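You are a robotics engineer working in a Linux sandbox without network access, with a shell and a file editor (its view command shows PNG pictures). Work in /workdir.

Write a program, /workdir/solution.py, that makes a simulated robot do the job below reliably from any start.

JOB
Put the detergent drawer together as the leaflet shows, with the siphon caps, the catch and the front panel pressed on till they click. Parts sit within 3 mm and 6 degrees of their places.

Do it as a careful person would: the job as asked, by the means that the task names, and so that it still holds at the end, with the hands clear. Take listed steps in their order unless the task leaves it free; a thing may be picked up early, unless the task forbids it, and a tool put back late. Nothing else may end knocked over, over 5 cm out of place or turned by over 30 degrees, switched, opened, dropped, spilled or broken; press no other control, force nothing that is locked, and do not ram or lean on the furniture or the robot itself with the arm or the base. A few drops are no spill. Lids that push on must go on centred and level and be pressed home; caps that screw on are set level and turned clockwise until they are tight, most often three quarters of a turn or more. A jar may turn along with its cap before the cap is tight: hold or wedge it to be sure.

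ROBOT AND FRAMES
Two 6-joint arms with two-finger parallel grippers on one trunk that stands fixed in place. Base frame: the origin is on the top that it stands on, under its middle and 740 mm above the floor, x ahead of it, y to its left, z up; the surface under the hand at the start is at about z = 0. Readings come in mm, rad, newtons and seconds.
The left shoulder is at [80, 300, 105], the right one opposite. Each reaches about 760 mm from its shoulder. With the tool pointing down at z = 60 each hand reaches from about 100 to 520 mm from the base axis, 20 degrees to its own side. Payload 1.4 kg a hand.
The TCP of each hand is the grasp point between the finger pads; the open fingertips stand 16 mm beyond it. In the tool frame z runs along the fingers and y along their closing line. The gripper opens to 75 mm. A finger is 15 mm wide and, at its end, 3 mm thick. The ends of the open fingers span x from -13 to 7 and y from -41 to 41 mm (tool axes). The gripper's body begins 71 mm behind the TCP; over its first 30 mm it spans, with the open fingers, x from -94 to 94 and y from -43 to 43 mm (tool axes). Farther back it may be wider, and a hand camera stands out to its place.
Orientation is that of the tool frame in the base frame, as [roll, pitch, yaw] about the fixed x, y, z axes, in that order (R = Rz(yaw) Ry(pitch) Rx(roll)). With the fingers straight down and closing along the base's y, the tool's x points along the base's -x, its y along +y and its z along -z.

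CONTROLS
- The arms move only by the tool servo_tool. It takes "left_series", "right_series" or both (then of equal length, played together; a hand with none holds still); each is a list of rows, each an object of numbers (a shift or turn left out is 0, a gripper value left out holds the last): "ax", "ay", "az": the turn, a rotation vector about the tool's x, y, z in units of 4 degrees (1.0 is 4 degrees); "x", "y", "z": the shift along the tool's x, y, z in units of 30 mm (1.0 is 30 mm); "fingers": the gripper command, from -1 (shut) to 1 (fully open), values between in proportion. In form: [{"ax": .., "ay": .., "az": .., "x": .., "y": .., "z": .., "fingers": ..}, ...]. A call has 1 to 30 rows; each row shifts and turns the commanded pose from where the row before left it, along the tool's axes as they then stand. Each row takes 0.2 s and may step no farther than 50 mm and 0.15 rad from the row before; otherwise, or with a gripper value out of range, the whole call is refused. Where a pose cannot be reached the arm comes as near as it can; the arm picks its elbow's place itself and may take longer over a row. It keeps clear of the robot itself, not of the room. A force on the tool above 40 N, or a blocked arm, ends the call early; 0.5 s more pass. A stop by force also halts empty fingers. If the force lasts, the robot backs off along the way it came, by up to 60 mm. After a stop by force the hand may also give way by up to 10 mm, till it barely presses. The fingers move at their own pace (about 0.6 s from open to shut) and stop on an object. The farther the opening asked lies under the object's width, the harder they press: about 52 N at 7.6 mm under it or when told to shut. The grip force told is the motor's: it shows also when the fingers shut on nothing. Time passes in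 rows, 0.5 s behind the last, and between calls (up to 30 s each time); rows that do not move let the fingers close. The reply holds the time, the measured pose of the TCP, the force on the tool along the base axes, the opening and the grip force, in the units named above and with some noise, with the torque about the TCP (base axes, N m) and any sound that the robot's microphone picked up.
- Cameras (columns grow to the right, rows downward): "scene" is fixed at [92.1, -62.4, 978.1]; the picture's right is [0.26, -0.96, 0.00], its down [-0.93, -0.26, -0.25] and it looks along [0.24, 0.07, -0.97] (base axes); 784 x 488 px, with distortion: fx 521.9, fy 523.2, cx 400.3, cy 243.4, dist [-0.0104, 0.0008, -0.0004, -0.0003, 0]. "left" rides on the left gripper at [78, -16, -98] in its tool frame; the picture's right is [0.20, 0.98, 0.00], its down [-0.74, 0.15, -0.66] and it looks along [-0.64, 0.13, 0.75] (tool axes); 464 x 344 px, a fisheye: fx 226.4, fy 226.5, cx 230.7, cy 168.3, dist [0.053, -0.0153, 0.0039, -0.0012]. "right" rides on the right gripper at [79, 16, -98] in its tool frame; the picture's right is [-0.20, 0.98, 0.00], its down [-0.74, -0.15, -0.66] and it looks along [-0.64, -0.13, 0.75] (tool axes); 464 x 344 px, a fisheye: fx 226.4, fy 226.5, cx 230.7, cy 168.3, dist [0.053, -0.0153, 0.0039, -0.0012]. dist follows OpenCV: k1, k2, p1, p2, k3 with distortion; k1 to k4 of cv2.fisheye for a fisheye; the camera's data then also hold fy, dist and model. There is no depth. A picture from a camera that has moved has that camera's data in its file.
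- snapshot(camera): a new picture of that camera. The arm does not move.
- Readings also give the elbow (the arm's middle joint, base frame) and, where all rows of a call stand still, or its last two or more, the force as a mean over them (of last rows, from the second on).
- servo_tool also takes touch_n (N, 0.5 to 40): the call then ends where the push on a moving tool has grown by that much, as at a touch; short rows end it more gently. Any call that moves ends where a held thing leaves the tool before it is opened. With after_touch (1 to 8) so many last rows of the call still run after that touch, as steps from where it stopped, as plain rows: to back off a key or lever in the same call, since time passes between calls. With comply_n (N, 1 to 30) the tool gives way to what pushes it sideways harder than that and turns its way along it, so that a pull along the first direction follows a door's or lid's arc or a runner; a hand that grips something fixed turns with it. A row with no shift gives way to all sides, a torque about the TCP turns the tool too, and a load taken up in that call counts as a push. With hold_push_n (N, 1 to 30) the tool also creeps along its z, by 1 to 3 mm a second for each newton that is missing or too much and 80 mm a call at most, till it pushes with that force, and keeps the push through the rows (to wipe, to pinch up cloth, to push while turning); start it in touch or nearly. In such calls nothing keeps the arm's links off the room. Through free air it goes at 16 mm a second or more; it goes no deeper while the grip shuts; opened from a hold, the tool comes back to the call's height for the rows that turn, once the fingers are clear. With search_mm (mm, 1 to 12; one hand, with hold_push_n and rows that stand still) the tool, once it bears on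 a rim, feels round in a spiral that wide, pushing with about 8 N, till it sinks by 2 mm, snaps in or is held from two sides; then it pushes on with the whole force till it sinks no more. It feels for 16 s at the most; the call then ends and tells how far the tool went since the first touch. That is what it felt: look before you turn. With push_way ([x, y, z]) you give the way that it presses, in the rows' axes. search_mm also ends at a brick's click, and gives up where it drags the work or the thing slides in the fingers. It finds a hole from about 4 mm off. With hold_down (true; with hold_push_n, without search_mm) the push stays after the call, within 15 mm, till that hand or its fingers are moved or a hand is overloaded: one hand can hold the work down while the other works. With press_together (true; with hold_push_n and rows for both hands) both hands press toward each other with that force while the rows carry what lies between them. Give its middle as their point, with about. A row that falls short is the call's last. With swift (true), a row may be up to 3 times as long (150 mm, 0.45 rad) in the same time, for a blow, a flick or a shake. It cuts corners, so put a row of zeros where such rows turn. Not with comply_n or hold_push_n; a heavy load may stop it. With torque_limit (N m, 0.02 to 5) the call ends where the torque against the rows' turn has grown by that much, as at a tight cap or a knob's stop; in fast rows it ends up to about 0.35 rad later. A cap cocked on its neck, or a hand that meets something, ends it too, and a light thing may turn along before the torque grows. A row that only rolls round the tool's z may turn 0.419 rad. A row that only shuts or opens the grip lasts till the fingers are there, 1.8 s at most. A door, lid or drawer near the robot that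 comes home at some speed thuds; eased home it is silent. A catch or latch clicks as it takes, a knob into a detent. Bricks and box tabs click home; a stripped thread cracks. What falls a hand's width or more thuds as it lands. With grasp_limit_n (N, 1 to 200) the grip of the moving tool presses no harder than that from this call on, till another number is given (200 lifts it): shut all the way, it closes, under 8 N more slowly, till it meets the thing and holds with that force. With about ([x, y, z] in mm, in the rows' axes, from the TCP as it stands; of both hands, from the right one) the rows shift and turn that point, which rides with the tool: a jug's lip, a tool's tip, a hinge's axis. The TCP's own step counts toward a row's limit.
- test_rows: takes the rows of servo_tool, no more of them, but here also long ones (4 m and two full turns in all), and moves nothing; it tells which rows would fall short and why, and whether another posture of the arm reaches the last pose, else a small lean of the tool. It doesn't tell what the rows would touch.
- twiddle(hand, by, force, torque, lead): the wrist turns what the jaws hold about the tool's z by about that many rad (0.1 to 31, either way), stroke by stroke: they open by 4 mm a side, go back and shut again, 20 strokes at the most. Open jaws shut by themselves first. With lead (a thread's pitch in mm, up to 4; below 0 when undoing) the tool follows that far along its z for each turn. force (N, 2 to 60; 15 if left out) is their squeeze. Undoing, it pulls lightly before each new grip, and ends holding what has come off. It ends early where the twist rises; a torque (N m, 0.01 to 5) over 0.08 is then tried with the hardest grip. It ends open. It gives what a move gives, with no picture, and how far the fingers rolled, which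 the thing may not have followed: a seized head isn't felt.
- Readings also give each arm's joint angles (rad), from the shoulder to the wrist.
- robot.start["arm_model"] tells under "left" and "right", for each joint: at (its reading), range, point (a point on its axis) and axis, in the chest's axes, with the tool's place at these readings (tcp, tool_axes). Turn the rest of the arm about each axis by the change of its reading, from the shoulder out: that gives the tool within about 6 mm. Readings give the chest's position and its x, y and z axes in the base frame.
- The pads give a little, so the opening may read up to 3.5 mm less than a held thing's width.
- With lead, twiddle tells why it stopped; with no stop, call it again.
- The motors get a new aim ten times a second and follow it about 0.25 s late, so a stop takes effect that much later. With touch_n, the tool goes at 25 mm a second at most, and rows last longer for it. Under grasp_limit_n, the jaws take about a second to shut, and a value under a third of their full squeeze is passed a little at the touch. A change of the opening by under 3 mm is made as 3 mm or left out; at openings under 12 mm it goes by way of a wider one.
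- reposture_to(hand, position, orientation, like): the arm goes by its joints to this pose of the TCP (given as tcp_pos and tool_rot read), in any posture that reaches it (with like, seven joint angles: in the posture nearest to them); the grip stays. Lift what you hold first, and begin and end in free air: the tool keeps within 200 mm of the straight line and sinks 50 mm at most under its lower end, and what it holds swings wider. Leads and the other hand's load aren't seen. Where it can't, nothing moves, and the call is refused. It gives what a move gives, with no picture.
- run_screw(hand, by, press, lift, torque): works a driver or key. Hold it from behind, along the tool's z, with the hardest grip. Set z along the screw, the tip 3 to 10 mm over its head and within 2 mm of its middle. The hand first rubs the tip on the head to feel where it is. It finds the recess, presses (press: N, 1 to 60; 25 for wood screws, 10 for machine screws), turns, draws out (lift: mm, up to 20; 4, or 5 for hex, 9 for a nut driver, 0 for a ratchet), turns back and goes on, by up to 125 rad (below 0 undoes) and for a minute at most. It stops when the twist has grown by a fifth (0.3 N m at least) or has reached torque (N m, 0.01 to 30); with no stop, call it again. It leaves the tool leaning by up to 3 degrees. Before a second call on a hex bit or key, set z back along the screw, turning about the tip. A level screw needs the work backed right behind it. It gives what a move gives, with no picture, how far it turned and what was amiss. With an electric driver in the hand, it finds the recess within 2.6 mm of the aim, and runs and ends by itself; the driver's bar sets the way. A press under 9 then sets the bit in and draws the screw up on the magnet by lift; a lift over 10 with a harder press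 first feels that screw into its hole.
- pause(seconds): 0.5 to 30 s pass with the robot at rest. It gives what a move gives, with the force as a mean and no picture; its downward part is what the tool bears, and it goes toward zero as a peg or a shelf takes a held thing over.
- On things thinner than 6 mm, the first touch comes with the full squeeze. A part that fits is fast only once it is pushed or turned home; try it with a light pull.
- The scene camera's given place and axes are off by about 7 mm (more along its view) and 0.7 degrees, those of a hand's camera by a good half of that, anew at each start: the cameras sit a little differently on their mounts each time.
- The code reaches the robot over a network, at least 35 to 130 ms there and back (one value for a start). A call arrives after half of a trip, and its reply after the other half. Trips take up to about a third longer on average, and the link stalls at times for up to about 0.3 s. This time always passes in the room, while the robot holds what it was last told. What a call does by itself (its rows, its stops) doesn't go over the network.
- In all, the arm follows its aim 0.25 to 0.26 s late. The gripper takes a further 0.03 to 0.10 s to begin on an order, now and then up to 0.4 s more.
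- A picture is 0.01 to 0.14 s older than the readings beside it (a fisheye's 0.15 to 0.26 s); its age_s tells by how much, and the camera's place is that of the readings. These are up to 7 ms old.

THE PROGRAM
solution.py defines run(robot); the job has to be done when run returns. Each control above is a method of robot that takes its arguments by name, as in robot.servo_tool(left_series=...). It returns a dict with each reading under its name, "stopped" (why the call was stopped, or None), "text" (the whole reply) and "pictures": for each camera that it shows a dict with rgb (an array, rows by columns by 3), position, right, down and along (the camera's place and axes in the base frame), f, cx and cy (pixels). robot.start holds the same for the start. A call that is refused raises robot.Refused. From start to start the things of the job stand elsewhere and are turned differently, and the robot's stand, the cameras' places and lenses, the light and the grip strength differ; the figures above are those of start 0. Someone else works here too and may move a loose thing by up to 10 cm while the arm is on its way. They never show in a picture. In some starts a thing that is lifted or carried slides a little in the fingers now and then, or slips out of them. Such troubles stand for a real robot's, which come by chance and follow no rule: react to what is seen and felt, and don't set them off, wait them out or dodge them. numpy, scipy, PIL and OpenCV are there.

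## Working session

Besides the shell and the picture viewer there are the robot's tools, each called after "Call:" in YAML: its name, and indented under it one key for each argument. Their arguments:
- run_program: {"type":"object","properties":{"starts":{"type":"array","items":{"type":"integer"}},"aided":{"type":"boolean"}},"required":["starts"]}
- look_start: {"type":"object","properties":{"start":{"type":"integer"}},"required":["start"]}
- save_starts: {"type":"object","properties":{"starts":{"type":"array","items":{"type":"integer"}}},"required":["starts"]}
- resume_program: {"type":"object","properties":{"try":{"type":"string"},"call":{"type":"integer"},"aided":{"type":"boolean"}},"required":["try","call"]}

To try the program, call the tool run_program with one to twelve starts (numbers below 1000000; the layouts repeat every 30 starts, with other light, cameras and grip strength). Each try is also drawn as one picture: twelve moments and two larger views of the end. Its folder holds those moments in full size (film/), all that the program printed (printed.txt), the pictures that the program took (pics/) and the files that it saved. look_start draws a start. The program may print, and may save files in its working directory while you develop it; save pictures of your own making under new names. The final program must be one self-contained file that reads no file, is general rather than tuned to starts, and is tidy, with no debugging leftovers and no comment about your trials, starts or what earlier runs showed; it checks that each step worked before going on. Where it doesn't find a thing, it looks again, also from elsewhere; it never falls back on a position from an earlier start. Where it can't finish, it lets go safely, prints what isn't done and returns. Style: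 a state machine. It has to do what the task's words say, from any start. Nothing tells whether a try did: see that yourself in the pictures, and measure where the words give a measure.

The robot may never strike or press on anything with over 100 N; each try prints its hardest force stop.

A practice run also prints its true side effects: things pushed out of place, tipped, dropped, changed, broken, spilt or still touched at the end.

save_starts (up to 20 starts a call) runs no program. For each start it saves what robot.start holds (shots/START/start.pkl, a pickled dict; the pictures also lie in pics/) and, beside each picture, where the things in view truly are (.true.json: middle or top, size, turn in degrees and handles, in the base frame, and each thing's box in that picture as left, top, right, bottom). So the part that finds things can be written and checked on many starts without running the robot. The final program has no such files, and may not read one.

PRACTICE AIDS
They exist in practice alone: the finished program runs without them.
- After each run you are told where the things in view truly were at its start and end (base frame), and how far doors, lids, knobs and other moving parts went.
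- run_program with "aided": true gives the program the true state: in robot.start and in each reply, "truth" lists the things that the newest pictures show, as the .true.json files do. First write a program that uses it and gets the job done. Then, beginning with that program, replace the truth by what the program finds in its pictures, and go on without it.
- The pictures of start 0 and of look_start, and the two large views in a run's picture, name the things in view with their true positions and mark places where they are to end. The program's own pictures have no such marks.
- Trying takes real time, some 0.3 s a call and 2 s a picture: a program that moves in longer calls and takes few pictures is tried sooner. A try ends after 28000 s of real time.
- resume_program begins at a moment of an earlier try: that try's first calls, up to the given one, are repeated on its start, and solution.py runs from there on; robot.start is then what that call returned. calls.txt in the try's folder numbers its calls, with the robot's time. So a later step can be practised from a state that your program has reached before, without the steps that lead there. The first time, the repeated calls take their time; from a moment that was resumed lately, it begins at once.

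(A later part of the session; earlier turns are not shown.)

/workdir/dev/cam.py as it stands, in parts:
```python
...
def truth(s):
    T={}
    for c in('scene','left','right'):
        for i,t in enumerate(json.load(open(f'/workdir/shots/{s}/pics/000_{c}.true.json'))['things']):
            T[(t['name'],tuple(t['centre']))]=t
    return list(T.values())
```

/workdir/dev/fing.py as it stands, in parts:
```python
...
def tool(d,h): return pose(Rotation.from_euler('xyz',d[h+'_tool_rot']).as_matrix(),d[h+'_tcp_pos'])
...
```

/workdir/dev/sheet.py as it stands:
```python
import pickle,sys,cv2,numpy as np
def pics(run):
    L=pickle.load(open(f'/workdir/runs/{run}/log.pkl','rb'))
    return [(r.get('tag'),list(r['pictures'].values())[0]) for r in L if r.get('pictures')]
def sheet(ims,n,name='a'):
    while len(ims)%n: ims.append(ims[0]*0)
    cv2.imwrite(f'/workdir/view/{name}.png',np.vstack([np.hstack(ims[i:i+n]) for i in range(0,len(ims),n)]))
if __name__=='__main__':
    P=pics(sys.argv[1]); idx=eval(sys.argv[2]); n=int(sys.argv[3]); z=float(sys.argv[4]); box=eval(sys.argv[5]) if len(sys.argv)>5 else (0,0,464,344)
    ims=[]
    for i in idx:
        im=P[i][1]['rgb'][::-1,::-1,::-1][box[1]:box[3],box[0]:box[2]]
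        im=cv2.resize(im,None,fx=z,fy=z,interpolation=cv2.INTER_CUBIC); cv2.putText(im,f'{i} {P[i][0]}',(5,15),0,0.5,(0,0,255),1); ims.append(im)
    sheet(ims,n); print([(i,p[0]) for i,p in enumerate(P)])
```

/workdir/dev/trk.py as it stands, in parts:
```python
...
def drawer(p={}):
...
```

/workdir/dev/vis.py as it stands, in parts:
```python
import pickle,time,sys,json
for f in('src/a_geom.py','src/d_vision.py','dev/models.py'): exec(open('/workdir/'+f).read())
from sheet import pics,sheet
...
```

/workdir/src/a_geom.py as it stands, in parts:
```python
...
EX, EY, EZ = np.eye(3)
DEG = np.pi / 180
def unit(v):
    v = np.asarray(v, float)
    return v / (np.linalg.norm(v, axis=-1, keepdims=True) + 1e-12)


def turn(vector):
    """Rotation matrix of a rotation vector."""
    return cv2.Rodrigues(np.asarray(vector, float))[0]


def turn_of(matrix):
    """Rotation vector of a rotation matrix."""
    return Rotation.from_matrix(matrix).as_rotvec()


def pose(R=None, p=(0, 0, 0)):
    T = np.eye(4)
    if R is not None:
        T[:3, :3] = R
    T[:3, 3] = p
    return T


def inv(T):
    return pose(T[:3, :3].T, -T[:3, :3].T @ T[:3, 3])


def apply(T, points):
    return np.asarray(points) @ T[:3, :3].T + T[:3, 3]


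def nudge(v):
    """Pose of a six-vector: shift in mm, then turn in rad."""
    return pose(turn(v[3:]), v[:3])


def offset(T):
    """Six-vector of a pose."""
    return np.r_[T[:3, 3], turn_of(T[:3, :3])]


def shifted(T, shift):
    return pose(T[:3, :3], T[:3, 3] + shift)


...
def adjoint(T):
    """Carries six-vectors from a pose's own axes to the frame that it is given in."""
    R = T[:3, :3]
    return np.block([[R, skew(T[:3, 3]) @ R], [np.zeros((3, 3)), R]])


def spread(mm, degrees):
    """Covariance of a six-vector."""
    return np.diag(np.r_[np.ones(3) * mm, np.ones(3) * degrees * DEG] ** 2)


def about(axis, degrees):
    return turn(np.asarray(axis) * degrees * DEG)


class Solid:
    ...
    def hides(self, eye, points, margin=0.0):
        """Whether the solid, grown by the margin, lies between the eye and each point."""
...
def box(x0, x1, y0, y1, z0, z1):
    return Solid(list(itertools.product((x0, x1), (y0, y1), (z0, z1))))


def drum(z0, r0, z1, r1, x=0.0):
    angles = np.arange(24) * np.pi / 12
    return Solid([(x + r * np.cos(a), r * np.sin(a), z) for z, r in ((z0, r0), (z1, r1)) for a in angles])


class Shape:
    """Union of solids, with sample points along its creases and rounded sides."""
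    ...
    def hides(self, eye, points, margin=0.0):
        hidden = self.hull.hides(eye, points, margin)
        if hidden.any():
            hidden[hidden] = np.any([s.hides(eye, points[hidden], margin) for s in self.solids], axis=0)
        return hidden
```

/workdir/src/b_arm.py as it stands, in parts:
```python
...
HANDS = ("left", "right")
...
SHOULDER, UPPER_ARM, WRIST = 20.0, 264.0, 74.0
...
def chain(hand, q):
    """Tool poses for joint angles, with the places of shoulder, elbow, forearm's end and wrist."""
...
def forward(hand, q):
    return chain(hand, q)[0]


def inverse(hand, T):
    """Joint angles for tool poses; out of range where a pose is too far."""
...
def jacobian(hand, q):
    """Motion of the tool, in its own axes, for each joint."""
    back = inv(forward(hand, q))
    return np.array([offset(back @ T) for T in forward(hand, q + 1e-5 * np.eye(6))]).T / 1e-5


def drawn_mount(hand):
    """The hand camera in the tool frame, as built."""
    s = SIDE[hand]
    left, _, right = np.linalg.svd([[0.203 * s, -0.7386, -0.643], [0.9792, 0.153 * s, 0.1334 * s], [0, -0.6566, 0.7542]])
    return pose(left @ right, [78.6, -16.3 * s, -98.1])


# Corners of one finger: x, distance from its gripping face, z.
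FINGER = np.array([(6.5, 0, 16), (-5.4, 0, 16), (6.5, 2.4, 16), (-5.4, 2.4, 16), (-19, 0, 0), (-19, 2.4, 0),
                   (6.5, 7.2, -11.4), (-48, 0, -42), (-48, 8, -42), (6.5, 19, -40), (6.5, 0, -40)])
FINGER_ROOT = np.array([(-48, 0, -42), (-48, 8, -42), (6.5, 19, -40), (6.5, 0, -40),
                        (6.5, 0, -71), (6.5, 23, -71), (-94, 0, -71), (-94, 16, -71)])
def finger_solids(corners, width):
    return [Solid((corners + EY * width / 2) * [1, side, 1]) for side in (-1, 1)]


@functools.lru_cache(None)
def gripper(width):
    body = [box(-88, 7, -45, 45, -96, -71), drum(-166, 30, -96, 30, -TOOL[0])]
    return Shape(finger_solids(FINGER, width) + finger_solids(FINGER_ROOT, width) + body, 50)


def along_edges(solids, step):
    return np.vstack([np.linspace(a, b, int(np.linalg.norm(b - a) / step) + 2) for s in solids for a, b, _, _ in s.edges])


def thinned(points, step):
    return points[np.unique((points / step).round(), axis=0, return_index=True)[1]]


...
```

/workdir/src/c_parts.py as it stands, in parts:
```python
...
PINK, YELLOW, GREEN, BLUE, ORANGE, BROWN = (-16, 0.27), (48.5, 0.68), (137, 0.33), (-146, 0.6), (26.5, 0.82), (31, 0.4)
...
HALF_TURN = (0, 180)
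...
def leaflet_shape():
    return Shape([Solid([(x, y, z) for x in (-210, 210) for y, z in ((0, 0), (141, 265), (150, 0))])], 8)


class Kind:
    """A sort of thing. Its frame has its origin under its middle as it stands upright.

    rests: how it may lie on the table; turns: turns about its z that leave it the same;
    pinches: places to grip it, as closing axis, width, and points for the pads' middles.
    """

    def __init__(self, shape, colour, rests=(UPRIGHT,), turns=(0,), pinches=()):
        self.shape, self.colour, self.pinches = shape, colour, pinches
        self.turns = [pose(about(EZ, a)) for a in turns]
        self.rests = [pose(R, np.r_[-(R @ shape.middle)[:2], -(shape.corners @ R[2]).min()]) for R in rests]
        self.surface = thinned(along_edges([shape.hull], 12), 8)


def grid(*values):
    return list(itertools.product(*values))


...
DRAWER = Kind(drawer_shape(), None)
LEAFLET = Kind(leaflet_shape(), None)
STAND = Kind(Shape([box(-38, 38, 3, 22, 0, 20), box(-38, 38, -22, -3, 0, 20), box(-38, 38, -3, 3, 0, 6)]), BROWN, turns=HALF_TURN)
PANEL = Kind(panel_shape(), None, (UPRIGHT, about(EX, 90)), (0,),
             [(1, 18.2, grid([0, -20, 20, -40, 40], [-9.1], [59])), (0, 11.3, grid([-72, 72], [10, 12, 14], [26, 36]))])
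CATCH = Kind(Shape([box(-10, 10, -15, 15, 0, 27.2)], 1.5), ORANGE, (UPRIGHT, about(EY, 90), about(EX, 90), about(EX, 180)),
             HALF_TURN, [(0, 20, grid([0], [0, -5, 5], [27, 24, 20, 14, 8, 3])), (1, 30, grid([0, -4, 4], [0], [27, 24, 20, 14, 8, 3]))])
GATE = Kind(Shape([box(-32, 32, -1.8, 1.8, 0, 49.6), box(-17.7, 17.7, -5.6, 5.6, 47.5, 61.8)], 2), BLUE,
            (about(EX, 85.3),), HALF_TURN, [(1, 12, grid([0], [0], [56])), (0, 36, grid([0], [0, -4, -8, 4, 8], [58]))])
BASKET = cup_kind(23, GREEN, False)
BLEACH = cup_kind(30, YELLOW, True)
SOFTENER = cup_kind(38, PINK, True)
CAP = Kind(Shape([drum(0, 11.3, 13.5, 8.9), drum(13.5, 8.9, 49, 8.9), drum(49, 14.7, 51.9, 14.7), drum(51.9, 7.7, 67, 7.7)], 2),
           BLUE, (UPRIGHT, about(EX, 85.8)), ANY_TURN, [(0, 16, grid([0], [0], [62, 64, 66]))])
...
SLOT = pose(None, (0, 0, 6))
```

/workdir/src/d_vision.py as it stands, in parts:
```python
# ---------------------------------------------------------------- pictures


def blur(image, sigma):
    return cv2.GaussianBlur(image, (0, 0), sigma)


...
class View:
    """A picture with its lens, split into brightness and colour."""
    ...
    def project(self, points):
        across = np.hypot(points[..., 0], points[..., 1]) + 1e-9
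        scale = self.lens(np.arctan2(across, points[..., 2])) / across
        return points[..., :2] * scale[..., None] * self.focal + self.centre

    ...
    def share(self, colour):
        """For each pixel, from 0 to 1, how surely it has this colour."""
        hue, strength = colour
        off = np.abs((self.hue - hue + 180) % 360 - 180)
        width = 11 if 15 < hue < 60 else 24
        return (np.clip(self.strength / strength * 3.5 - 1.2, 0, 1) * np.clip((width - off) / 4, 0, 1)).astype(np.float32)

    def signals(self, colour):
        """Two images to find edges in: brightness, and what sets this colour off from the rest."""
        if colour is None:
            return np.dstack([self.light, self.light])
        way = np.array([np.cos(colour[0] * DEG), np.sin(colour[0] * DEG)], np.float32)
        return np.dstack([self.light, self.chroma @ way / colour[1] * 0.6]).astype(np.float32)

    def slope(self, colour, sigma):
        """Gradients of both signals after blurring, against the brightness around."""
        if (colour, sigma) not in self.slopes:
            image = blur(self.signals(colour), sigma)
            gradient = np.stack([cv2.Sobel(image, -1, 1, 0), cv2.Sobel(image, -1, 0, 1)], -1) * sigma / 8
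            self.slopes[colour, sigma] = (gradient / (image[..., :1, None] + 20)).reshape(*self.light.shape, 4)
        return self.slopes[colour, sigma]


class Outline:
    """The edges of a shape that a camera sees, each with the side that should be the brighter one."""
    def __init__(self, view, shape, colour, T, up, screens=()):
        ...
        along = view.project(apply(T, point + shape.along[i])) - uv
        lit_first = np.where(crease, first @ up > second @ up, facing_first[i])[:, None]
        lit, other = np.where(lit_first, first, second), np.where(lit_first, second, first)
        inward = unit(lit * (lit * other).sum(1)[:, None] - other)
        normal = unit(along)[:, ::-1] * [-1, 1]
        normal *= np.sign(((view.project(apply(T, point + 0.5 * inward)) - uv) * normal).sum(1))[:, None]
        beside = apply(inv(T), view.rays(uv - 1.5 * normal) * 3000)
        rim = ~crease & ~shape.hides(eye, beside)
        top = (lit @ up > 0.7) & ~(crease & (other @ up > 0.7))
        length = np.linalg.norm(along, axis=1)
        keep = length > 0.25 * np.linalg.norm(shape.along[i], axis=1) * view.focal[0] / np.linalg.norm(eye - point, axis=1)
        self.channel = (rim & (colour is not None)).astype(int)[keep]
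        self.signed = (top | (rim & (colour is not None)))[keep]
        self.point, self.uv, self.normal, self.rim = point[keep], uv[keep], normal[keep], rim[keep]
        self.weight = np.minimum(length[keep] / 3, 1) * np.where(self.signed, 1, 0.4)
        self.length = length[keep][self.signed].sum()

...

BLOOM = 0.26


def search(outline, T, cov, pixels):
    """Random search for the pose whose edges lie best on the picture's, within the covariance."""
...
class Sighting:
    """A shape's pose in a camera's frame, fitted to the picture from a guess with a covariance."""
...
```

View /workdir/view/a.png

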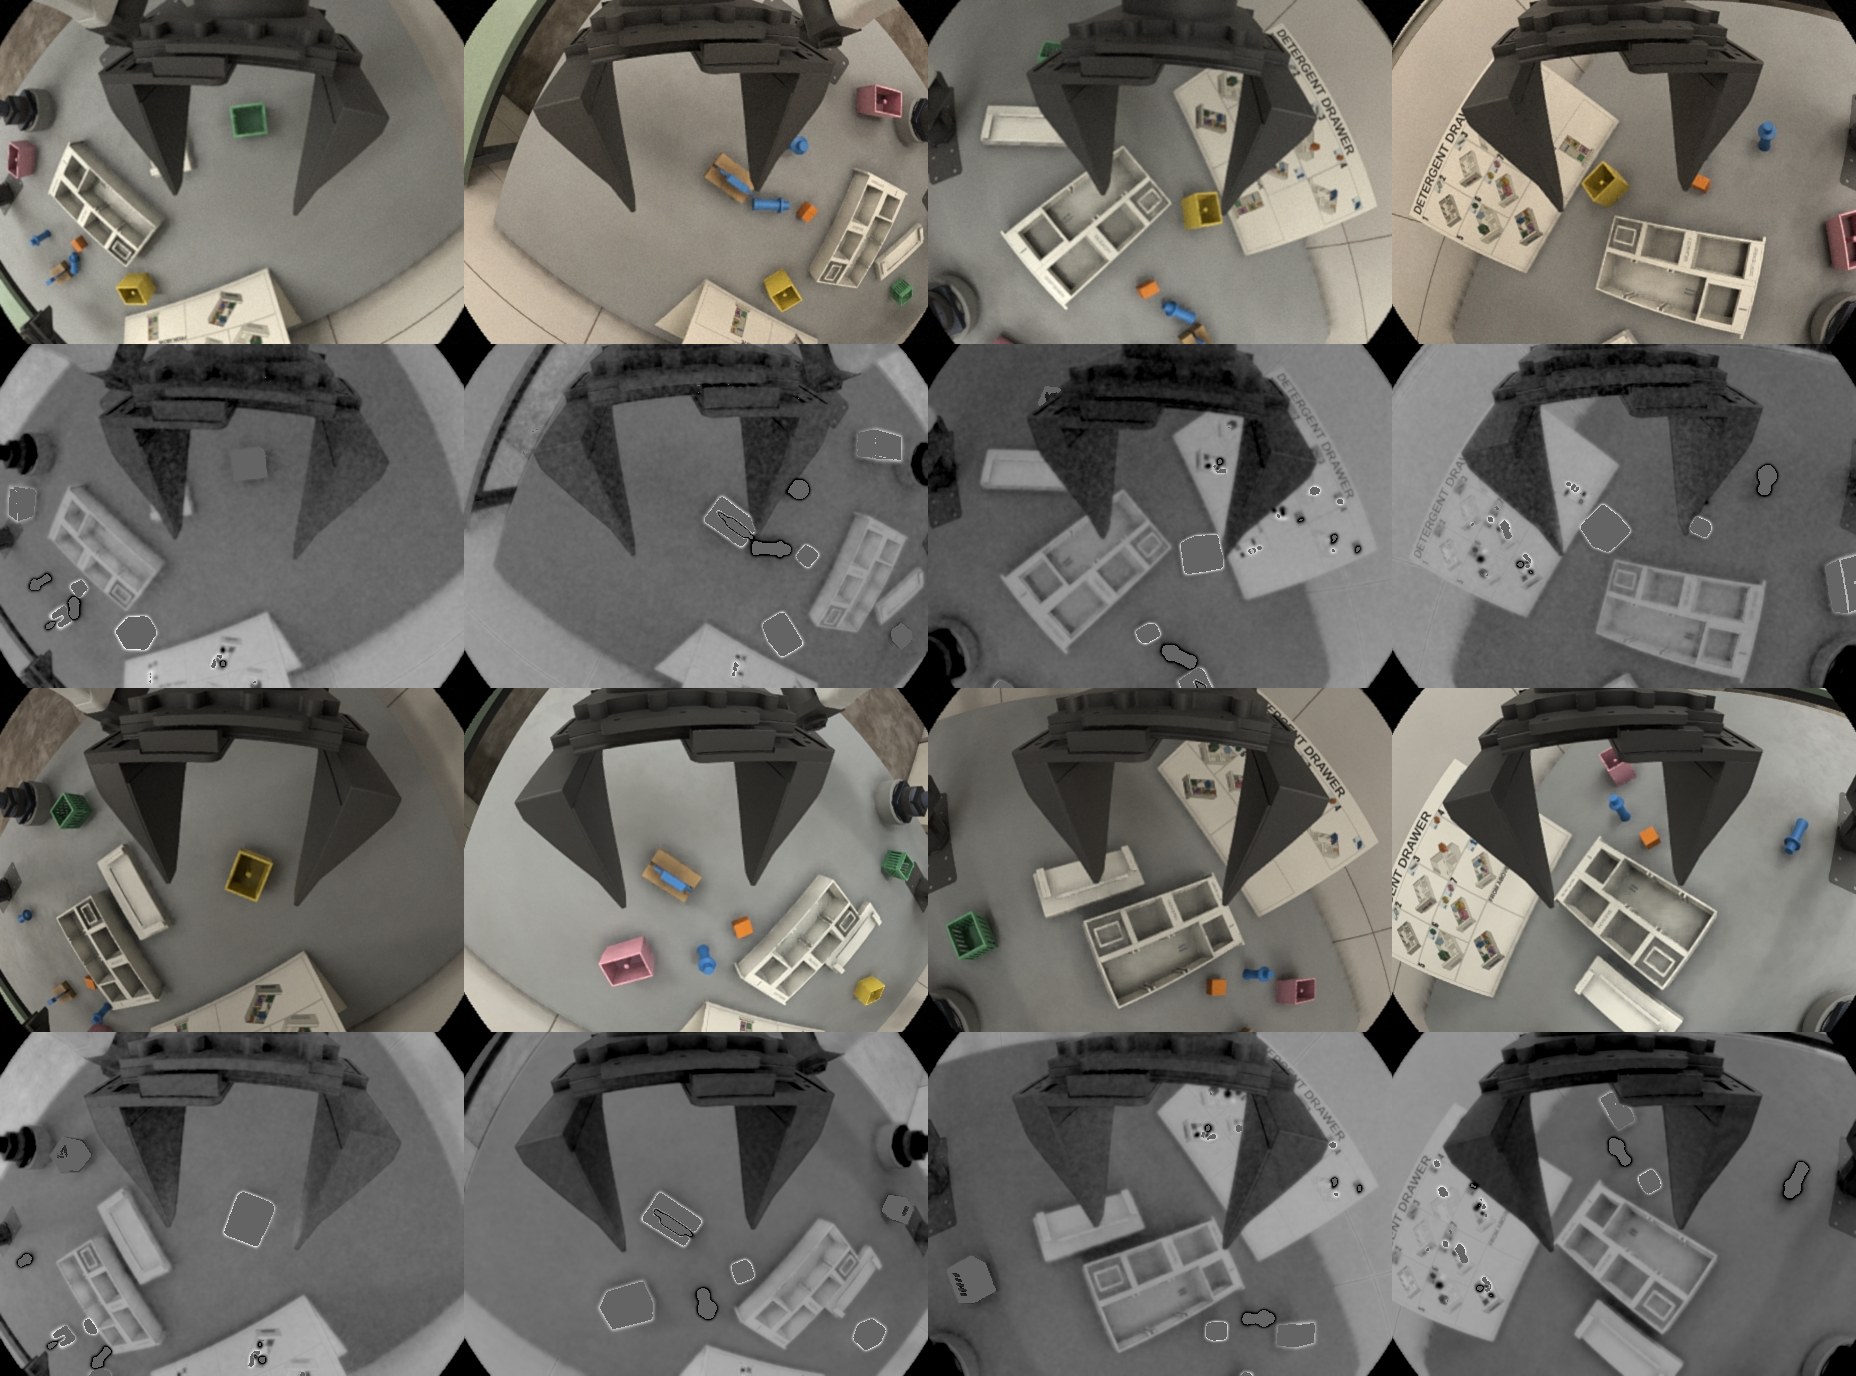

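```bash
cd /workdir; python3 - <<'E'
s=open('src/d_vision.py').read()
s=s.replace('''        if colour is None:
            return np.dstack([self.light, self.light])
''','''        if colour in (None, DARK):
            return np.dstack([self.light, -self.light])
''')
s=s.replace('''        """For each pixel, from 0 to 1, how surely it has this colour."""
''','''        """For each pixel, from 0 to 1, how surely it has this colour."""
        if colour is None:
            cream = blur((self.chroma.sum(-1) * 0.7 / (self.light + 12)).astype(np.float32), 1) / 0.08
            white = cream + np.log((self.light + 10) / self.level)
            plain = cv2.erode((self.strength < 0.24).astype(np.uint8), np.ones((3, 3), np.uint8))
            return (np.clip(white - np.percentile(white[self.usable > 0], 35) - 0.2, 0, 1) * plain).astype(np.float32)
''')
s=s.replace("(gradient / (image[..., :1, None] + 20))","(gradient / (image[..., :1, None] + 20))")
s=s.replace('''        top = (lit @ up > 0.7) & ~(crease & (other @ up > 0.7))
''','''        top = (lit @ up > 0.7) & ~(crease & (other @ up > 0.7))
''')
s=s.replace('''        self.channel = (rim''','''        keep &= rim | (colour != DARK)
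        self.channel = (rim''')
s=s.replace("BLOOM = 0.26\n\n\n","").replace("# ---------------------------------------------------------------- pictures\n","# ---------------------------------------------------------------- pictures\n\nDARK = \"dark\"\nBLOOM = 0.26  # pixels by which a lit face seems to overhang its edge\n")
s+='''def silhouette(view, kind, T):
    """The pixels that a thing covers, as a mask and the place of the mask's corner."""
    outlines = [view.project(apply(T, points)) for points in kind.lumps]
    corner = np.floor(np.vstack(outlines).min(0)).astype(int) - 8
    size = np.ceil(np.vstack(outlines).max(0)).astype(int) + 8 - corner
    mask = np.zeros(size[::-1], np.uint8)
    for outline in outlines:
        cv2.fillConvexPoly(mask, cv2.convexHull(((outline - corner) * 16).astype(np.int32)), 1, shift=4)
    return mask, corner


def window(image, corner, shape):
    """Part of an image; zero outside."""
    shift = np.float32([[1, 0, -corner[0]], [0, 1, -corner[1]]])
    return cv2.warpAffine(image, shift, (int(shape[1]), int(shape[0])), flags=cv2.INTER_NEAREST)


def contrast(view, kind, T, share, free, reach):
    """How much better a thing's silhouette has its colour than the ring round it, at the best shift in pixels."""
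    mask, corner = silhouette(view, kind, T)
    ring = cv2.dilate(mask, np.ones((9, 9), np.uint8)) - cv2.dilate(mask, np.ones((3, 3), np.uint8))
    shape = np.add(mask.shape, 2 * reach)
    share, free = window(share, corner - reach, shape), window(free, corner - reach, shape)
    means = []
    for part in (mask.astype(np.float32), ring.astype(np.float32)):
        count = cv2.matchTemplate(free, part, cv2.TM_CCORR)
        means.append((cv2.matchTemplate(share * free, part, cv2.TM_CCORR) / (count + 5), count / (part.sum() + 1)))
    (inside, shown), (outside, _) = means
    score = (inside - outside) * np.minimum(shown / kind.enough, 1)
    best = np.unravel_index(score.argmax(), score.shape)
    return score[best], np.array(best[::-1]) - reach


'''
open('src/d_vision.py','w').write(s)
s=open('src/c_parts.py').read()
s=s.replace('''for y, z in ((0, 0), (141, 265), (150, 0))])], 8)''','''for y, z in ((0, 0), (141, 265), (142, 264), (1, 0))])], 8)''')
s=s.replace('''turns=(0,), pinches=()):
        self.shape, self.colour, self.pinches = shape, colour, pinches
''','''turns=(0,), pinches=(), enough=0.8):
        self.shape, self.colour, self.pinches, self.enough = shape, colour, pinches, enough
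        self.lumps = [thinned(along_edges([s], 30), 4) for s in (shape.solids if colour == BLUE else [shape.hull])]
''')
s=s.replace("LEAFLET = Kind(leaflet_shape(), None)","LEAFLET = Kind(leaflet_shape(), None, enough=0.3)")
s=s.replace("BROWN, turns=HALF_TURN)","BROWN, turns=HALF_TURN, enough=0.5)")
s=s.replace('''    pinches: places to grip it, as closing axis, width, and points for the pads' middles.
''','''    pinches: places to grip it, as closing axis, width, and points for the pads' middles;
    enough: how much of it a picture has to show.
''')
open('src/c_parts.py','w').write(s)
s=open('src/b_arm.py').read()
s=s.replace('''def along_edges(''','''@functools.lru_cache(None)
def finger_ends(width):
    return Shape(finger_solids(FINGER_END, width) + finger_solids(FINGER_MIDDLE, width), 2)


def along_edges(''')
a=s.index("FINGER = np.array"); b=s.index("FINGER_ROOT =")
s=s[:a]+'''FINGER_END = np.array([(6.5, 0, 16), (-5.4, 0, 16), (6.5, 2.4, 16), (-5.4, 2.4, 16), (-19, 0, 0), (-19, 2.4, 0),
                       (6.5, 0, -11.4), (6.5, 7.2, -11.4), (-26.9, 0, -11.4), (-26.9, 3.9, -11.4)])
FINGER_MIDDLE = np.vstack([FINGER_END[-4:], [(-48, 0, -42), (-48, 8, -42), (6.5, 19, -40), (6.5, 0, -40)]])
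'''+s[b:]
s=s.replace("return Shape(finger_solids(FINGER, width) + finger_solids(FINGER_ROOT, width) + body, 50)","return Shape([s for part in (FINGER_END, FINGER_MIDDLE, FINGER_ROOT) for s in finger_solids(part, width)] + body, 50)")
s=s.replace("body = [box(-88, 7, -45, 45, -96, -71)","body = [box(-88, 7, -45, 45, -96, -69)")
open('src/b_arm.py','w').write(s)
E
cat > src/f_belief.py <<'E'
# ---------------------------------------------------------------- what is where

STATES = 126
DRIFT = 0.005  # rad by which a joint's reading is off, beyond its steady error
LINKS = [Shape([drum(0, 36, length, 36)], 50) for length in (UPPER_ARM, 252, WRIST)]


class Belief:
    """One Kalman filter over the arms' reading errors and the poses of the cameras and the things."""

    def __init__(self):
        self.cov = np.zeros((STATES, STATES))
        self.members, self.used = [], 0

    def join(self, member, count):
        self.members.append(member)
        self.used += count
        return slice(self.used - count, self.used)

    def update(self, slopes, information, pull):
        """Takes in a measurement of slopes @ state, given as its information and information times residual."""
        gain = self.cov @ slopes.T @ np.linalg.inv(np.eye(len(slopes)) + information @ slopes @ self.cov @ slopes.T)
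        step = gain @ pull
        self.cov -= gain @ information @ slopes @ self.cov
        self.cov = (self.cov + self.cov.T) / 2
        for member in self.members:
            member.correct(step[member.rows])


class Frame:
    """An uncertain pose within another frame."""

    def __init__(self, belief, parent, place, cov):
        self.belief, self.rows = belief, belief.join(self, 6)
        self.put(parent, place, cov)

    def put(self, parent, place, cov):
        self.parent, self.pose = parent, place
        self.belief.cov[self.rows] = self.belief.cov[:, self.rows] = 0
        self.loosen(cov)

    def loosen(self, cov):
        self.belief.cov[self.rows, self.rows] += cov

    def correct(self, step):
        self.pose = self.pose @ nudge(step)

    def world(self):
        return self.parent.world() @ self.pose if self.parent else self.pose

    def motion(self):
        """How the frame moves, in its own axes, with the filter's states."""
        slopes = adjoint(inv(self.pose)) @ self.parent.motion() if self.parent else np.zeros((6, STATES))
        slopes[:, self.rows] += np.eye(6)
        return slopes

    def within(self, other):
        """The pose in another frame, and how that moves with the states."""
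        T = inv(other.world()) @ self.world()
        return T, self.motion() - adjoint(inv(T)) @ other.motion()


class Arm(Drive):
    """An arm whose true joint angles are its readings plus a steady and a drifting error."""

    def __init__(self, robot, hand, belief):
        self.belief, self.rows = belief, belief.join(self, 12)
        self.errors, self.q = np.zeros(12), None
        belief.cov[self.rows, self.rows] = np.diag(np.r_[[0.03] * 6, [DRIFT] * 6] ** 2)
        self.tool = Frame(belief, self, np.eye(4), spread(1.5, 0.4))
        self.camera = Frame(belief, self.tool, drawn_mount(hand), spread(4, 0.4))
        super().__init__(robot, hand)

    def take(self, reply):
        before = self.q
        super().take(reply)
        if before is not None:
            kept = np.exp(-np.linalg.norm(self.q - before) / 1.5 - 0.03)
            rows = slice(self.rows.start + 6, self.rows.stop)
            self.errors[6:] *= kept
            self.belief.cov[rows] *= kept
            self.belief.cov[:, rows] *= kept
            self.belief.cov[rows, rows] += np.eye(6) * DRIFT ** 2 * (1 - kept ** 2)

    def correct(self, step):
        self.errors += step

    def error(self):
        return self.errors[:6] + self.errors[6:]

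    def world(self):
        return forward(self.hand, self.q + self.error())

    def motion(self):
        slopes = np.zeros((6, STATES))
        slopes[:, self.rows] = np.tile(jacobian(self.hand, self.q + self.error()), 2)
        return slopes

    def joints_for(self, T):
        """The readings at which the tool truly has these poses."""
        return inverse(self.hand, T @ inv(self.tool.pose)) - self.error()

    def tool_at(self, q):
        return forward(self.hand, q + self.error()) @ self.tool.pose

    def screens(self):
        """The arm's shapes, with their poses and margins, as they hide things from a camera."""
        places = chain(self.hand, self.q + self.error())[1]
        links = [pose(Rotation.align_vectors([unit(b - a)], [EZ])[0].as_matrix(), a) for a, b in zip(places, places[1:])]
        return [(gripper(round(self.width)), self.tool.world(), 1.5)] + [(s, T, 4) for s, T in zip(LINKS, links)]


class Thing(Frame):
    def __init__(self, belief, name, kind):
        super().__init__(belief, None, np.eye(4), 0)
        self.name, self.kind = name, kind
        self.known = self.fitted = self.handled = False
        self.score = self.look = 0

    def middle(self):
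        return apply(self.world(), self.kind.shape.middle)

    def lay(self, place, mm, degrees):
        """Takes it to rest on the table at this pose."""
        self.put(None, place, on_table(place, self.kind, mm, degrees))
        self.known = True


def on_table(T, kind, mm, degrees):
    """Covariance of a pose that may slide and turn on the table."""
    A = adjoint(inv(T) @ pose(None, apply(T, kind.shape.middle)))
    return A @ spread([mm, mm, 0.2], [0.1, 0.1, degrees]) @ A.T


def apart(kind, a, b):
    """How far the corners of a thing lie apart at two poses, at its best turn."""
    return min(np.linalg.norm(apply(a @ S, kind.surface) - apply(b, kind.surface), axis=1).max() for S in kind.turns)


class World:
    """The things on the table, found and followed in the cameras' pictures."""

    def __init__(self, robot):
        self.robot, self.belief = robot, Belief()
        self.arms = [Arm(robot, hand, self.belief) for hand in HANDS]
        self.overhead = Frame(self.belief, None, View(robot.start["pictures"]["scene"]).told, spread(8, 0.7))
        kinds = {"drawer": DRAWER, "leaflet": LEAFLET, "panel": PANEL, "softener cup": SOFTENER, "bleach cup": BLEACH,
                 "basket": BASKET, "catch": CATCH, "stand": STAND, "gate": GATE, "first cap": CAP, "second cap": CAP}
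        self.things = {name: Thing(self.belief, name, kind) for name, kind in kinds.items()}
        self.drawer, self.looks = self.things["drawer"], 0
        for arm in self.arms:
            self.view = View(robot.start["pictures"][arm.hand])
            self.see_fingers(arm)

    def known(self, but=None):
        return [t for t in self.things.values() if t.known and t is not but]

    def look(self, arm=None, doubt=()):
        """Takes a picture and brings the belief up to date; things in doubt are sought afresh."""
        name = arm.hand if arm else "scene"
        self.view = View(self.robot.snapshot(camera=name)["pictures"][name])
        self.camera = arm.camera if arm else self.overhead
        self.looks += 1
        if arm and arm.grip > 0.95 and arm.width > 74:
            self.see_fingers(arm)
        eye = self.camera.world()[:3, 3]
        order = sorted(self.known(), key=lambda t: (t is not self.drawer, np.linalg.norm(t.middle() - eye) / t.kind.shape.radius))
        missed = [t for t in order if not self.follow(t)]
        if self.drawer in missed or not self.drawer.known:
            self.seek(self.drawer)
        missed = [t for t in missed if t is not self.drawer and not self.follow(t)]
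        for thing in self.things.values():
            loose = not thing.fitted and not isinstance(thing.parent and thing.parent.parent, Arm)
            if thing is not self.drawer and loose and (not thing.known or thing in missed or thing in doubt) and self.steady():
                self.seek(thing)

    def seen(self, thing):
        return thing.known and thing.look == self.looks

    def steady(self):
        """Whether the camera's pose beside the drawer is known well."""
        slopes = self.camera.within(self.drawer)[1][3:]
        return self.drawer.known and np.trace(slopes @ self.belief.cov @ slopes.T) < (2 * DEG) ** 2

    def screens(self, but):
        shapes = [s for arm in self.arms for s in arm.screens()]
        shapes += [(t.kind.shape, t.world(), 0.8 * (but.parent is not t and t.parent is not but)) for t in self.known(but)]
        back = inv(self.camera.world())
        return [(shape, back @ T, margin) for shape, T, margin in shapes]

    def sight(self, thing, T, cov):
        up = (self.camera.world() @ T)[2, :3] if thing.kind is not LEAFLET else unit([0, -0.88, 0.47])
        return Sighting(self.view, thing.kind.shape, thing.kind.colour, T, cov, up, self.screens(thing))

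    def fuse(self, sighting, frame, camera, shape):
        """Takes a sighting into the filter, allowing for errors that all its edges share."""
        T, slopes = frame.within(camera)
        mm = 0.001 * np.linalg.norm(apply(T, shape.middle))
        A = adjoint(pose(None, shape.middle))
        damping = np.linalg.inv(np.eye(6) + sighting.information @ A @ spread(mm, mm / shape.radius / DEG) @ A.T)
        pull = sighting.pull + sighting.information @ offset(inv(T) @ sighting.pose)
        self.belief.update(slopes, damping @ sighting.information, damping @ pull)

    def see_fingers(self, arm):
        T, slopes = arm.tool.within(arm.camera)
        shape = finger_ends(75)
        sighting = Sighting(self.view, shape, DARK, T, slopes @ self.belief.cov @ slopes.T + spread(0.3, 0.01), -EZ)
        if sighting.score > 0.4:
            self.fuse(sighting, arm.tool, arm.camera, shape)

    def follow(self, thing):
        """Fits a thing near where it is thought to be; false if the picture should show it there but doesn't."""
        T, slopes = thing.within(self.camera)
        shape = thing.kind.shape
        distance = np.linalg.norm(apply(T, shape.middle))
        if self.seen(thing) or shape.radius / distance * self.view.focal[0] < 7:
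            return True
        cov = slopes @ self.belief.cov @ slopes.T
        if thing is not self.drawer and np.trace(cov[:3, :3]) > shape.radius ** 2 and not self.steady():
            return True
        sighting = self.sight(thing, T, cov * 1.5 + spread(0.2, 0.2))
        if sighting.length < 40 or sighting.seen < 0.2:
            return True
        thing.score = sighting.score
        if sighting.score > passing(thing.kind):
            self.fuse(sighting, thing, self.camera, shape)
            thing.look = self.looks
        return self.seen(thing) or sighting.seen < 0.5

    def uncovered(self, thing):
        """The pixels in which a thing may be sought: not the robot's, the leaflet's, or those of its like."""
        view, camera = self.view, self.camera.world()
        uv = np.stack(np.meshgrid(*[np.arange(0.5, n, 2) for n in view.light.shape[::-1]]), -1)
        rays = view.rays(uv).reshape(-1, 3) @ camera[:3, :3].T
        ends = camera[:3, 3] + rays * (camera[2, 3] / np.maximum(-rays[:, 2], 0.05))[:, None]
        free = np.ones(len(ends), bool)
        covers = [s for arm in self.arms for s in arm.screens()]
        covers += [(t.kind.shape.hull, t.world(), 8 if t.kind is LEAFLET else 2) for t in self.known(thing)
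                   if (t.kind.colour == thing.kind.colour or t.kind is LEAFLET) and t.kind is not GATE or
                   t.kind is GATE and thing.kind in (CAP, STAND)]
        for shape, T, margin in covers:
            free &= ~shape.hides(apply(inv(T), camera[:3, 3]), apply(inv(T), ends), margin + 1)
        free = cv2.resize(free.reshape(uv.shape[:2]).astype(np.uint8), view.light.shape[::-1], interpolation=cv2.INTER_NEAREST)
        return (free * view.usable).astype(np.float32)

    def ground(self, uv, height):
        """Where the rays through pixels meet a level."""
        camera = self.camera.world()
        rays = self.view.rays(uv) @ camera[:3, :3].T
        return camera[:3, 3] + rays * ((camera[2, 3] - height) / np.maximum(-rays[..., 2], 0.05))[..., None]

    def seeds(self, kind, share):
        """Places on the table where the picture has much of a colour."""
        if kind is LEAFLET:
            return np.array(grid(range(520, 740, 50), range(-420, 321, 50), [0]), float)
        rows, columns = np.nonzero(cv2.erode((share > 0.5).astype(np.uint8), np.ones((3, 3), np.uint8)))
        places = self.ground(np.c_[columns, rows], kind.shape.middle[2]) * [1, 1, 0]
        places = places[(places[:, 0] > -20) & (places[:, 0] < 680) & (np.abs(places[:, 1]) < 760)]
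        seeds = []
        while len(places) > 8 and len(seeds) < 14:
            near = np.linalg.norm(places[::len(places) // 200 + 1, None] - places, axis=2) < kind.shape.radius * 0.6
            seeds.append(places[near[near.sum(1).argmax()]].mean(0))
            left = np.linalg.norm(places - seeds[-1], axis=1) > kind.shape.radius * 0.7
            places = places[left]
        return np.array(seeds)

    def guesses(self, thing, share, free):
        """Poses on the table at which a thing's silhouette suits the picture, the best first."""
        kind, view, back = thing.kind, self.view, inv(self.camera.world())
        found = []
        rests = kind.rests if thing.handled else kind.rests[:2 if kind in (PANEL, CATCH, CAP) else 1]
        for seed in self.seeds(kind, share * free):
            for rest in rests:
                period = 15 if kind is CAP and rest[2, 2] > 0.9 else 180 if abs(rest[2, 2]) > 0.9 and len(kind.turns) > 1 else 360
                for yaw in (-97, -90, -83) if kind is LEAFLET else range(0, period, 15):
                    T = pose(about(EZ, yaw), seed) @ rest
                    middle = apply(T, kind.shape.middle)
                    local = apply(back, middle)
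                    size = kind.shape.radius / np.linalg.norm(local) * view.focal[0]
                    if size < 7 or local[2] < 0.3 * np.linalg.norm(local) or size > 260:
                        continue
                    score, shift = contrast(view, kind, back @ T, share, free, int(min(size * 0.6, 14 if kind is LEAFLET else 40)))
                    if score > 0.25:
                        found.append((score, shifted(T, self.ground(view.project(local) + shift, middle[2]) - middle)))
        best = []
        for score, T in sorted(found, key=lambda f: -f[0]):
            same = (apart(kind, T, other) < 0.6 * kind.shape.radius for _, other in best)
            if len(best) < 8 and (not best or score > 0.65 * best[0][0]) and not any(same):
                best.append((score, T))
        return best

    def seek(self, thing):
        """Looks for a thing anywhere in the picture."""
        kind, camera, stand = thing.kind, self.camera, self.things["stand"]
        share, free = self.view.share(kind.colour), self.uncovered(thing)
        if kind is GATE and not thing.handled:
            if stand.known:
                thing.put(stand, SLOT, spread([3, 1, 0.3], [3, 0.3, 1]))
                thing.known = True
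                self.follow(thing)
            return
        if kind is CAP and not self.things["gate"].known and not self.things["gate"].handled:
            return
        results = []
        for score, T in self.guesses(thing, share, free):
            guess = inv(camera.world()) @ T
            slopes = adjoint(inv(guess)) @ camera.motion()
            loose = on_table(T, kind, 20, 4) if kind is LEAFLET else on_table(T, kind, 2 + 0.05 * kind.shape.radius, 6)
            sighting = self.sight(thing, guess, loose + slopes @ self.belief.cov @ slopes.T * (0.05 if self.steady() else 0.5))
            score = contrast(self.view, kind, sighting.pose, share, free, 0)[0]
            if sighting.score > passing(kind) and sighting.seen > 0.6 * kind.enough and score > (0.3 if kind.colour is None else 0.5):
                results.append((sighting.score + score, T, sighting))
        if results:
            _, T, sighting = max(results, key=lambda r: r[0])
            seen = camera.world() @ sighting.pose
            yaw = turn_of(seen[:3, :3] @ T[:3, :3].T)[2]
            level = pose(turn(yaw * EZ) @ T[:3, :3], T[:3, 3])
            shift = (apply(seen, kind.shape.middle) - apply(level, kind.shape.middle)) * [1, 1, 0]
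            thing.lay(shifted(level, shift), 60, 20)
            self.fuse(sighting, thing, camera, kind.shape)
            thing.score, thing.look = sighting.score, self.looks
        elif thing.known and not self.seen(thing):
            inside = contrast(self.view, kind, thing.within(camera)[0], share, free, 3)[0]
            thing.known = inside > 0.2 or kind in (DRAWER, LEAFLET, STAND)


def passing(kind):
    """The share of its edges that a thing has to match."""
    return 0.35 if kind is LEAFLET else 0.45 if kind.colour is None else 0.5


E
cat > dev/lib.py <<'E'
import pickle,time,sys,json,glob,os
for f in sorted(glob.glob('/workdir/src/*.py')): exec(compile(open(f).read(),f,'exec'))
np.set_printoptions(linewidth=200,suppress=True,precision=2)
from sheet import sheet
def overlay(W,z=2):
    v=W.view; im=cv2.resize(v.rgb[:,:,::-1],None,fx=z,fy=z,interpolation=cv2.INTER_CUBIC)
    for t in W.known():
        T=t.within(W.camera)[0]
        try: o=Outline(v,t.kind.shape,t.kind.colour,T,t.world()[2,:3],W.screens(t))
        except Exception as e: continue
        for u in o.uv: cv2.circle(im,tuple(int(a) for a in((u+.5)*z-.5)*16),10,(0,255,0) if W.seen(t) else (0,0,255),-1,cv2.LINE_AA,4)
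    return im[::-1,::-1].copy() if v.fisheye else im
NAMES={'drawer':'detergent drawer','leaflet':'detergent drawer leaflet','panel':'drawer front panel','basket':'tablet basket','catch':'release catch','gate':'liquid gate','first cap':'siphon cap','second cap':'siphon cap'}
def versus(W,truth):
    out=[]
    for n,t in W.things.items():
        c=[x for x in truth if x['name']==NAMES.get(n,n)]
        if not t.known: out.append(n+':?'); continue
        if not c: continue
        m=t.middle(); x=min(c,key=lambda x:np.linalg.norm(m-x['centre'])); tilt=np.degrees(np.arccos(np.clip(t.world()[2,2],-1,1)))
        out.append(f"{n}:{np.linalg.norm((m-x['centre'])[:2]):.0f}"+('' if abs(tilt-x['tilt'])<10 else ' TILT')+f"({t.score:.2f}{'*' if W.seen(t) else ''})")
    return ' '.join(out)
E
cat > dev/p1.py <<'E'
from lib import *
from cam import truth
ims=[]
for run in sys.argv[1:]:
    L=pickle.load(open(f'/workdir/runs/{run}/log.pkl','rb')); TR=truth(int(run.split('start')[1])%30)
    class R:
        start=L[0]['reply']
        def snapshot(s,camera): return cur['reply']
    W=World(R()); print(run,[offset(inv(drawn_mount(a.hand))@a.camera.pose)[:3] for a in W.arms])
    for i in(4,5,1,2,3):
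        cur=L[i]
        for a in W.arms:
            T=forward(a.hand,cur['q'][a.hand]); a.take({a.hand+'_tool_rot':Rotation.from_matrix(T[:3,:3]).as_euler('xyz'),a.hand+'_tcp_pos':T[:3,3],a.hand+'_gripper_width':75})
        t=time.time(); W.look({a.hand:a for a in W.arms}.get(cur['kind'])); print(' ',cur['kind'],'%.1fs'%(time.time()-t),versus(W,TR))
        if i!=3: ims.append(overlay(W,1))
    print('  ',[a.errors[:6]*1000 for a in W.arms])
sheet(ims,4)
E
cd dev; timeout 500 python3 p1.py 009_start30 009_start37 009_start38 009_start43
```

```text
009_start30 [array([-0.29,  0.51, -4.76]), array([-0.03, -1.67,  0.3 ])]
  left 1.5s drawer:? leaflet:? panel:? softener cup:? bleach cup:? basket:? catch:? stand:? gate:? first cap:? second cap:?
  right 1.6s drawer:? leaflet:? panel:? softener cup:? bleach cup:? basket:? catch:? stand:? gate:? first cap:? second cap:?
  left 1.6s drawer:? leaflet:? panel:? softener cup:? bleach cup:? basket:? catch:? stand:? gate:? first cap:? second cap:?
  right 5.4s drawer:16(0.85*) leaflet:5(0.94*) panel:19(0.66*) softener cup:13(0.88*) bleach cup:15(0.84*) basket:21(0.74*) catch:13(0.92*) stand:? gate:? first cap:? second cap:?
  scene 1.0s drawer:12(0.93*) leaflet:13(0.95*) panel:13(0.83*) softener cup:10(0.87*) bleach cup:11(0.89*) basket:13(0.83*) catch:10(0.91*) stand:? gate:? first cap:? second cap:?
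   [array([ 0.,  0., -0., -0., -0., -0.]), array([  5.31, -18.61,  -7.34, -25.05, -17.43, -25.03])]
009_start37 [array([ 1.65,  4.08, -5.17]), array([ 1.44,  0.92, -1.64])]
  left 1.3s drawer:? leaflet:? panel:? softener cup:? bleach cup:? basket:? catch:? stand:? gate:? first cap:? second cap:?
  right 4.8s drawer:5(0.94*) leaflet:34(0.75*) panel:? softener cup:17(0.80*) bleach cup:7(0.87*) basket:? catch:13(0.77*) gate:34(0.25) first cap:14(0.72*) second cap:16(0.71*)
  left 1.6s drawer:6(0.88*) leaflet:36(0.99*) panel:? softener cup:19(0.74*) bleach cup:16(0.85*) basket:12(0.83*) catch:13(0.65*) gate:28(0.11) first cap:12(0.64*) second cap:18(0.67*)
  right 2.1s drawer:9(0.84*) leaflet:33(0.95*) panel:? softener cup:16(0.90*) bleach cup:12(0.78*) basket:10(0.80*) catch:13(0.82*) gate:23(0.07) first cap:13(0.74*) second cap:16(0.78*)
  scene 2.5s drawer:9(0.91*) leaflet:32(0.98*) panel:5(0.68*) softener cup:15(0.87*) bleach cup:11(0.85*) basket:9(0.80) catch:12(0.80*) gate:23(0.12) first cap:12(0.65*) second cap:15(0.67*)
   [array([  3.11, -41.77,   9.22,   2.52,  36.46, -28.07]), array([-35.49,   8.07,  -6.59,  73.26, -17.06, -39.28])]
009_start38 [array([-0.37,  4.47, -4.28]), array([-3.09,  2.16, -0.72])]
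  left 1.9s drawer:? leaflet:? panel:? softener cup:? bleach cup:? basket:? catch:? stand:? gate:? first cap:? second cap:?
  right 1.0s drawer:? leaflet:? panel:? softener cup:? bleach cup:? basket:? catch:? stand:? gate:? first cap:? second cap:?
  left 6.7s drawer:15(0.76*) leaflet:? panel:15(0.74*) softener cup:? bleach cup:15(0.80*) basket:14(0.76*) catch:? gate:19(0.00) first cap:? second cap:?
  right 2.1s drawer:8(0.80*) panel:7(0.66*) softener cup:? bleach cup:8(0.75*) basket:9(0.74*) catch:8(0.69*) gate:9(0.00) first cap:9(0.74*) second cap:?
  scene 0.8s drawer:6(0.92*) panel:6(0.85*) softener cup:2(0.89*) bleach cup:7(0.89*) basket:9(0.82*) catch:6(0.74*) gate:8(0.00) first cap:9(0.70*) second cap:3(0.56*)
   [array([  0.93,   8.36, -31.48, -14.38,  -4.15, -40.02]), array([ -1.85,  11.36, -16.71,  11.78,  21.88,  -2.66])]
009_start43 [array([-2.32,  0.32,  4.53]), array([-3.95,  1.  ,  5.66])]
  left 1.5s drawer:? leaflet:? panel:? softener cup:? bleach cup:? basket:? catch:? stand:? gate:? first cap:? second cap:?
  right 1.6s drawer:? leaflet:? panel:? softener cup:? bleach cup:? basket:? catch:? stand:? gate:? first cap:? second cap:?
  left 1.6s drawer:? leaflet:? panel:? softener cup:? bleach cup:? basket:? catch:? stand:? gate:? first cap:? second cap:?
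  right 1.3s drawer:? leaflet:? panel:? softener cup:? bleach cup:? basket:? catch:? stand:? gate:? first cap:? second cap:?
  scene 0.2s drawer:? leaflet:? panel:? softener cup:? bleach cup:? basket:? catch:? stand:? gate:? first cap:? second cap:?
   [array([-0., -0., -0., -0.,  0.,  0.]), array([-0., -0.,  0.,  0.,  0., -0.])]
```

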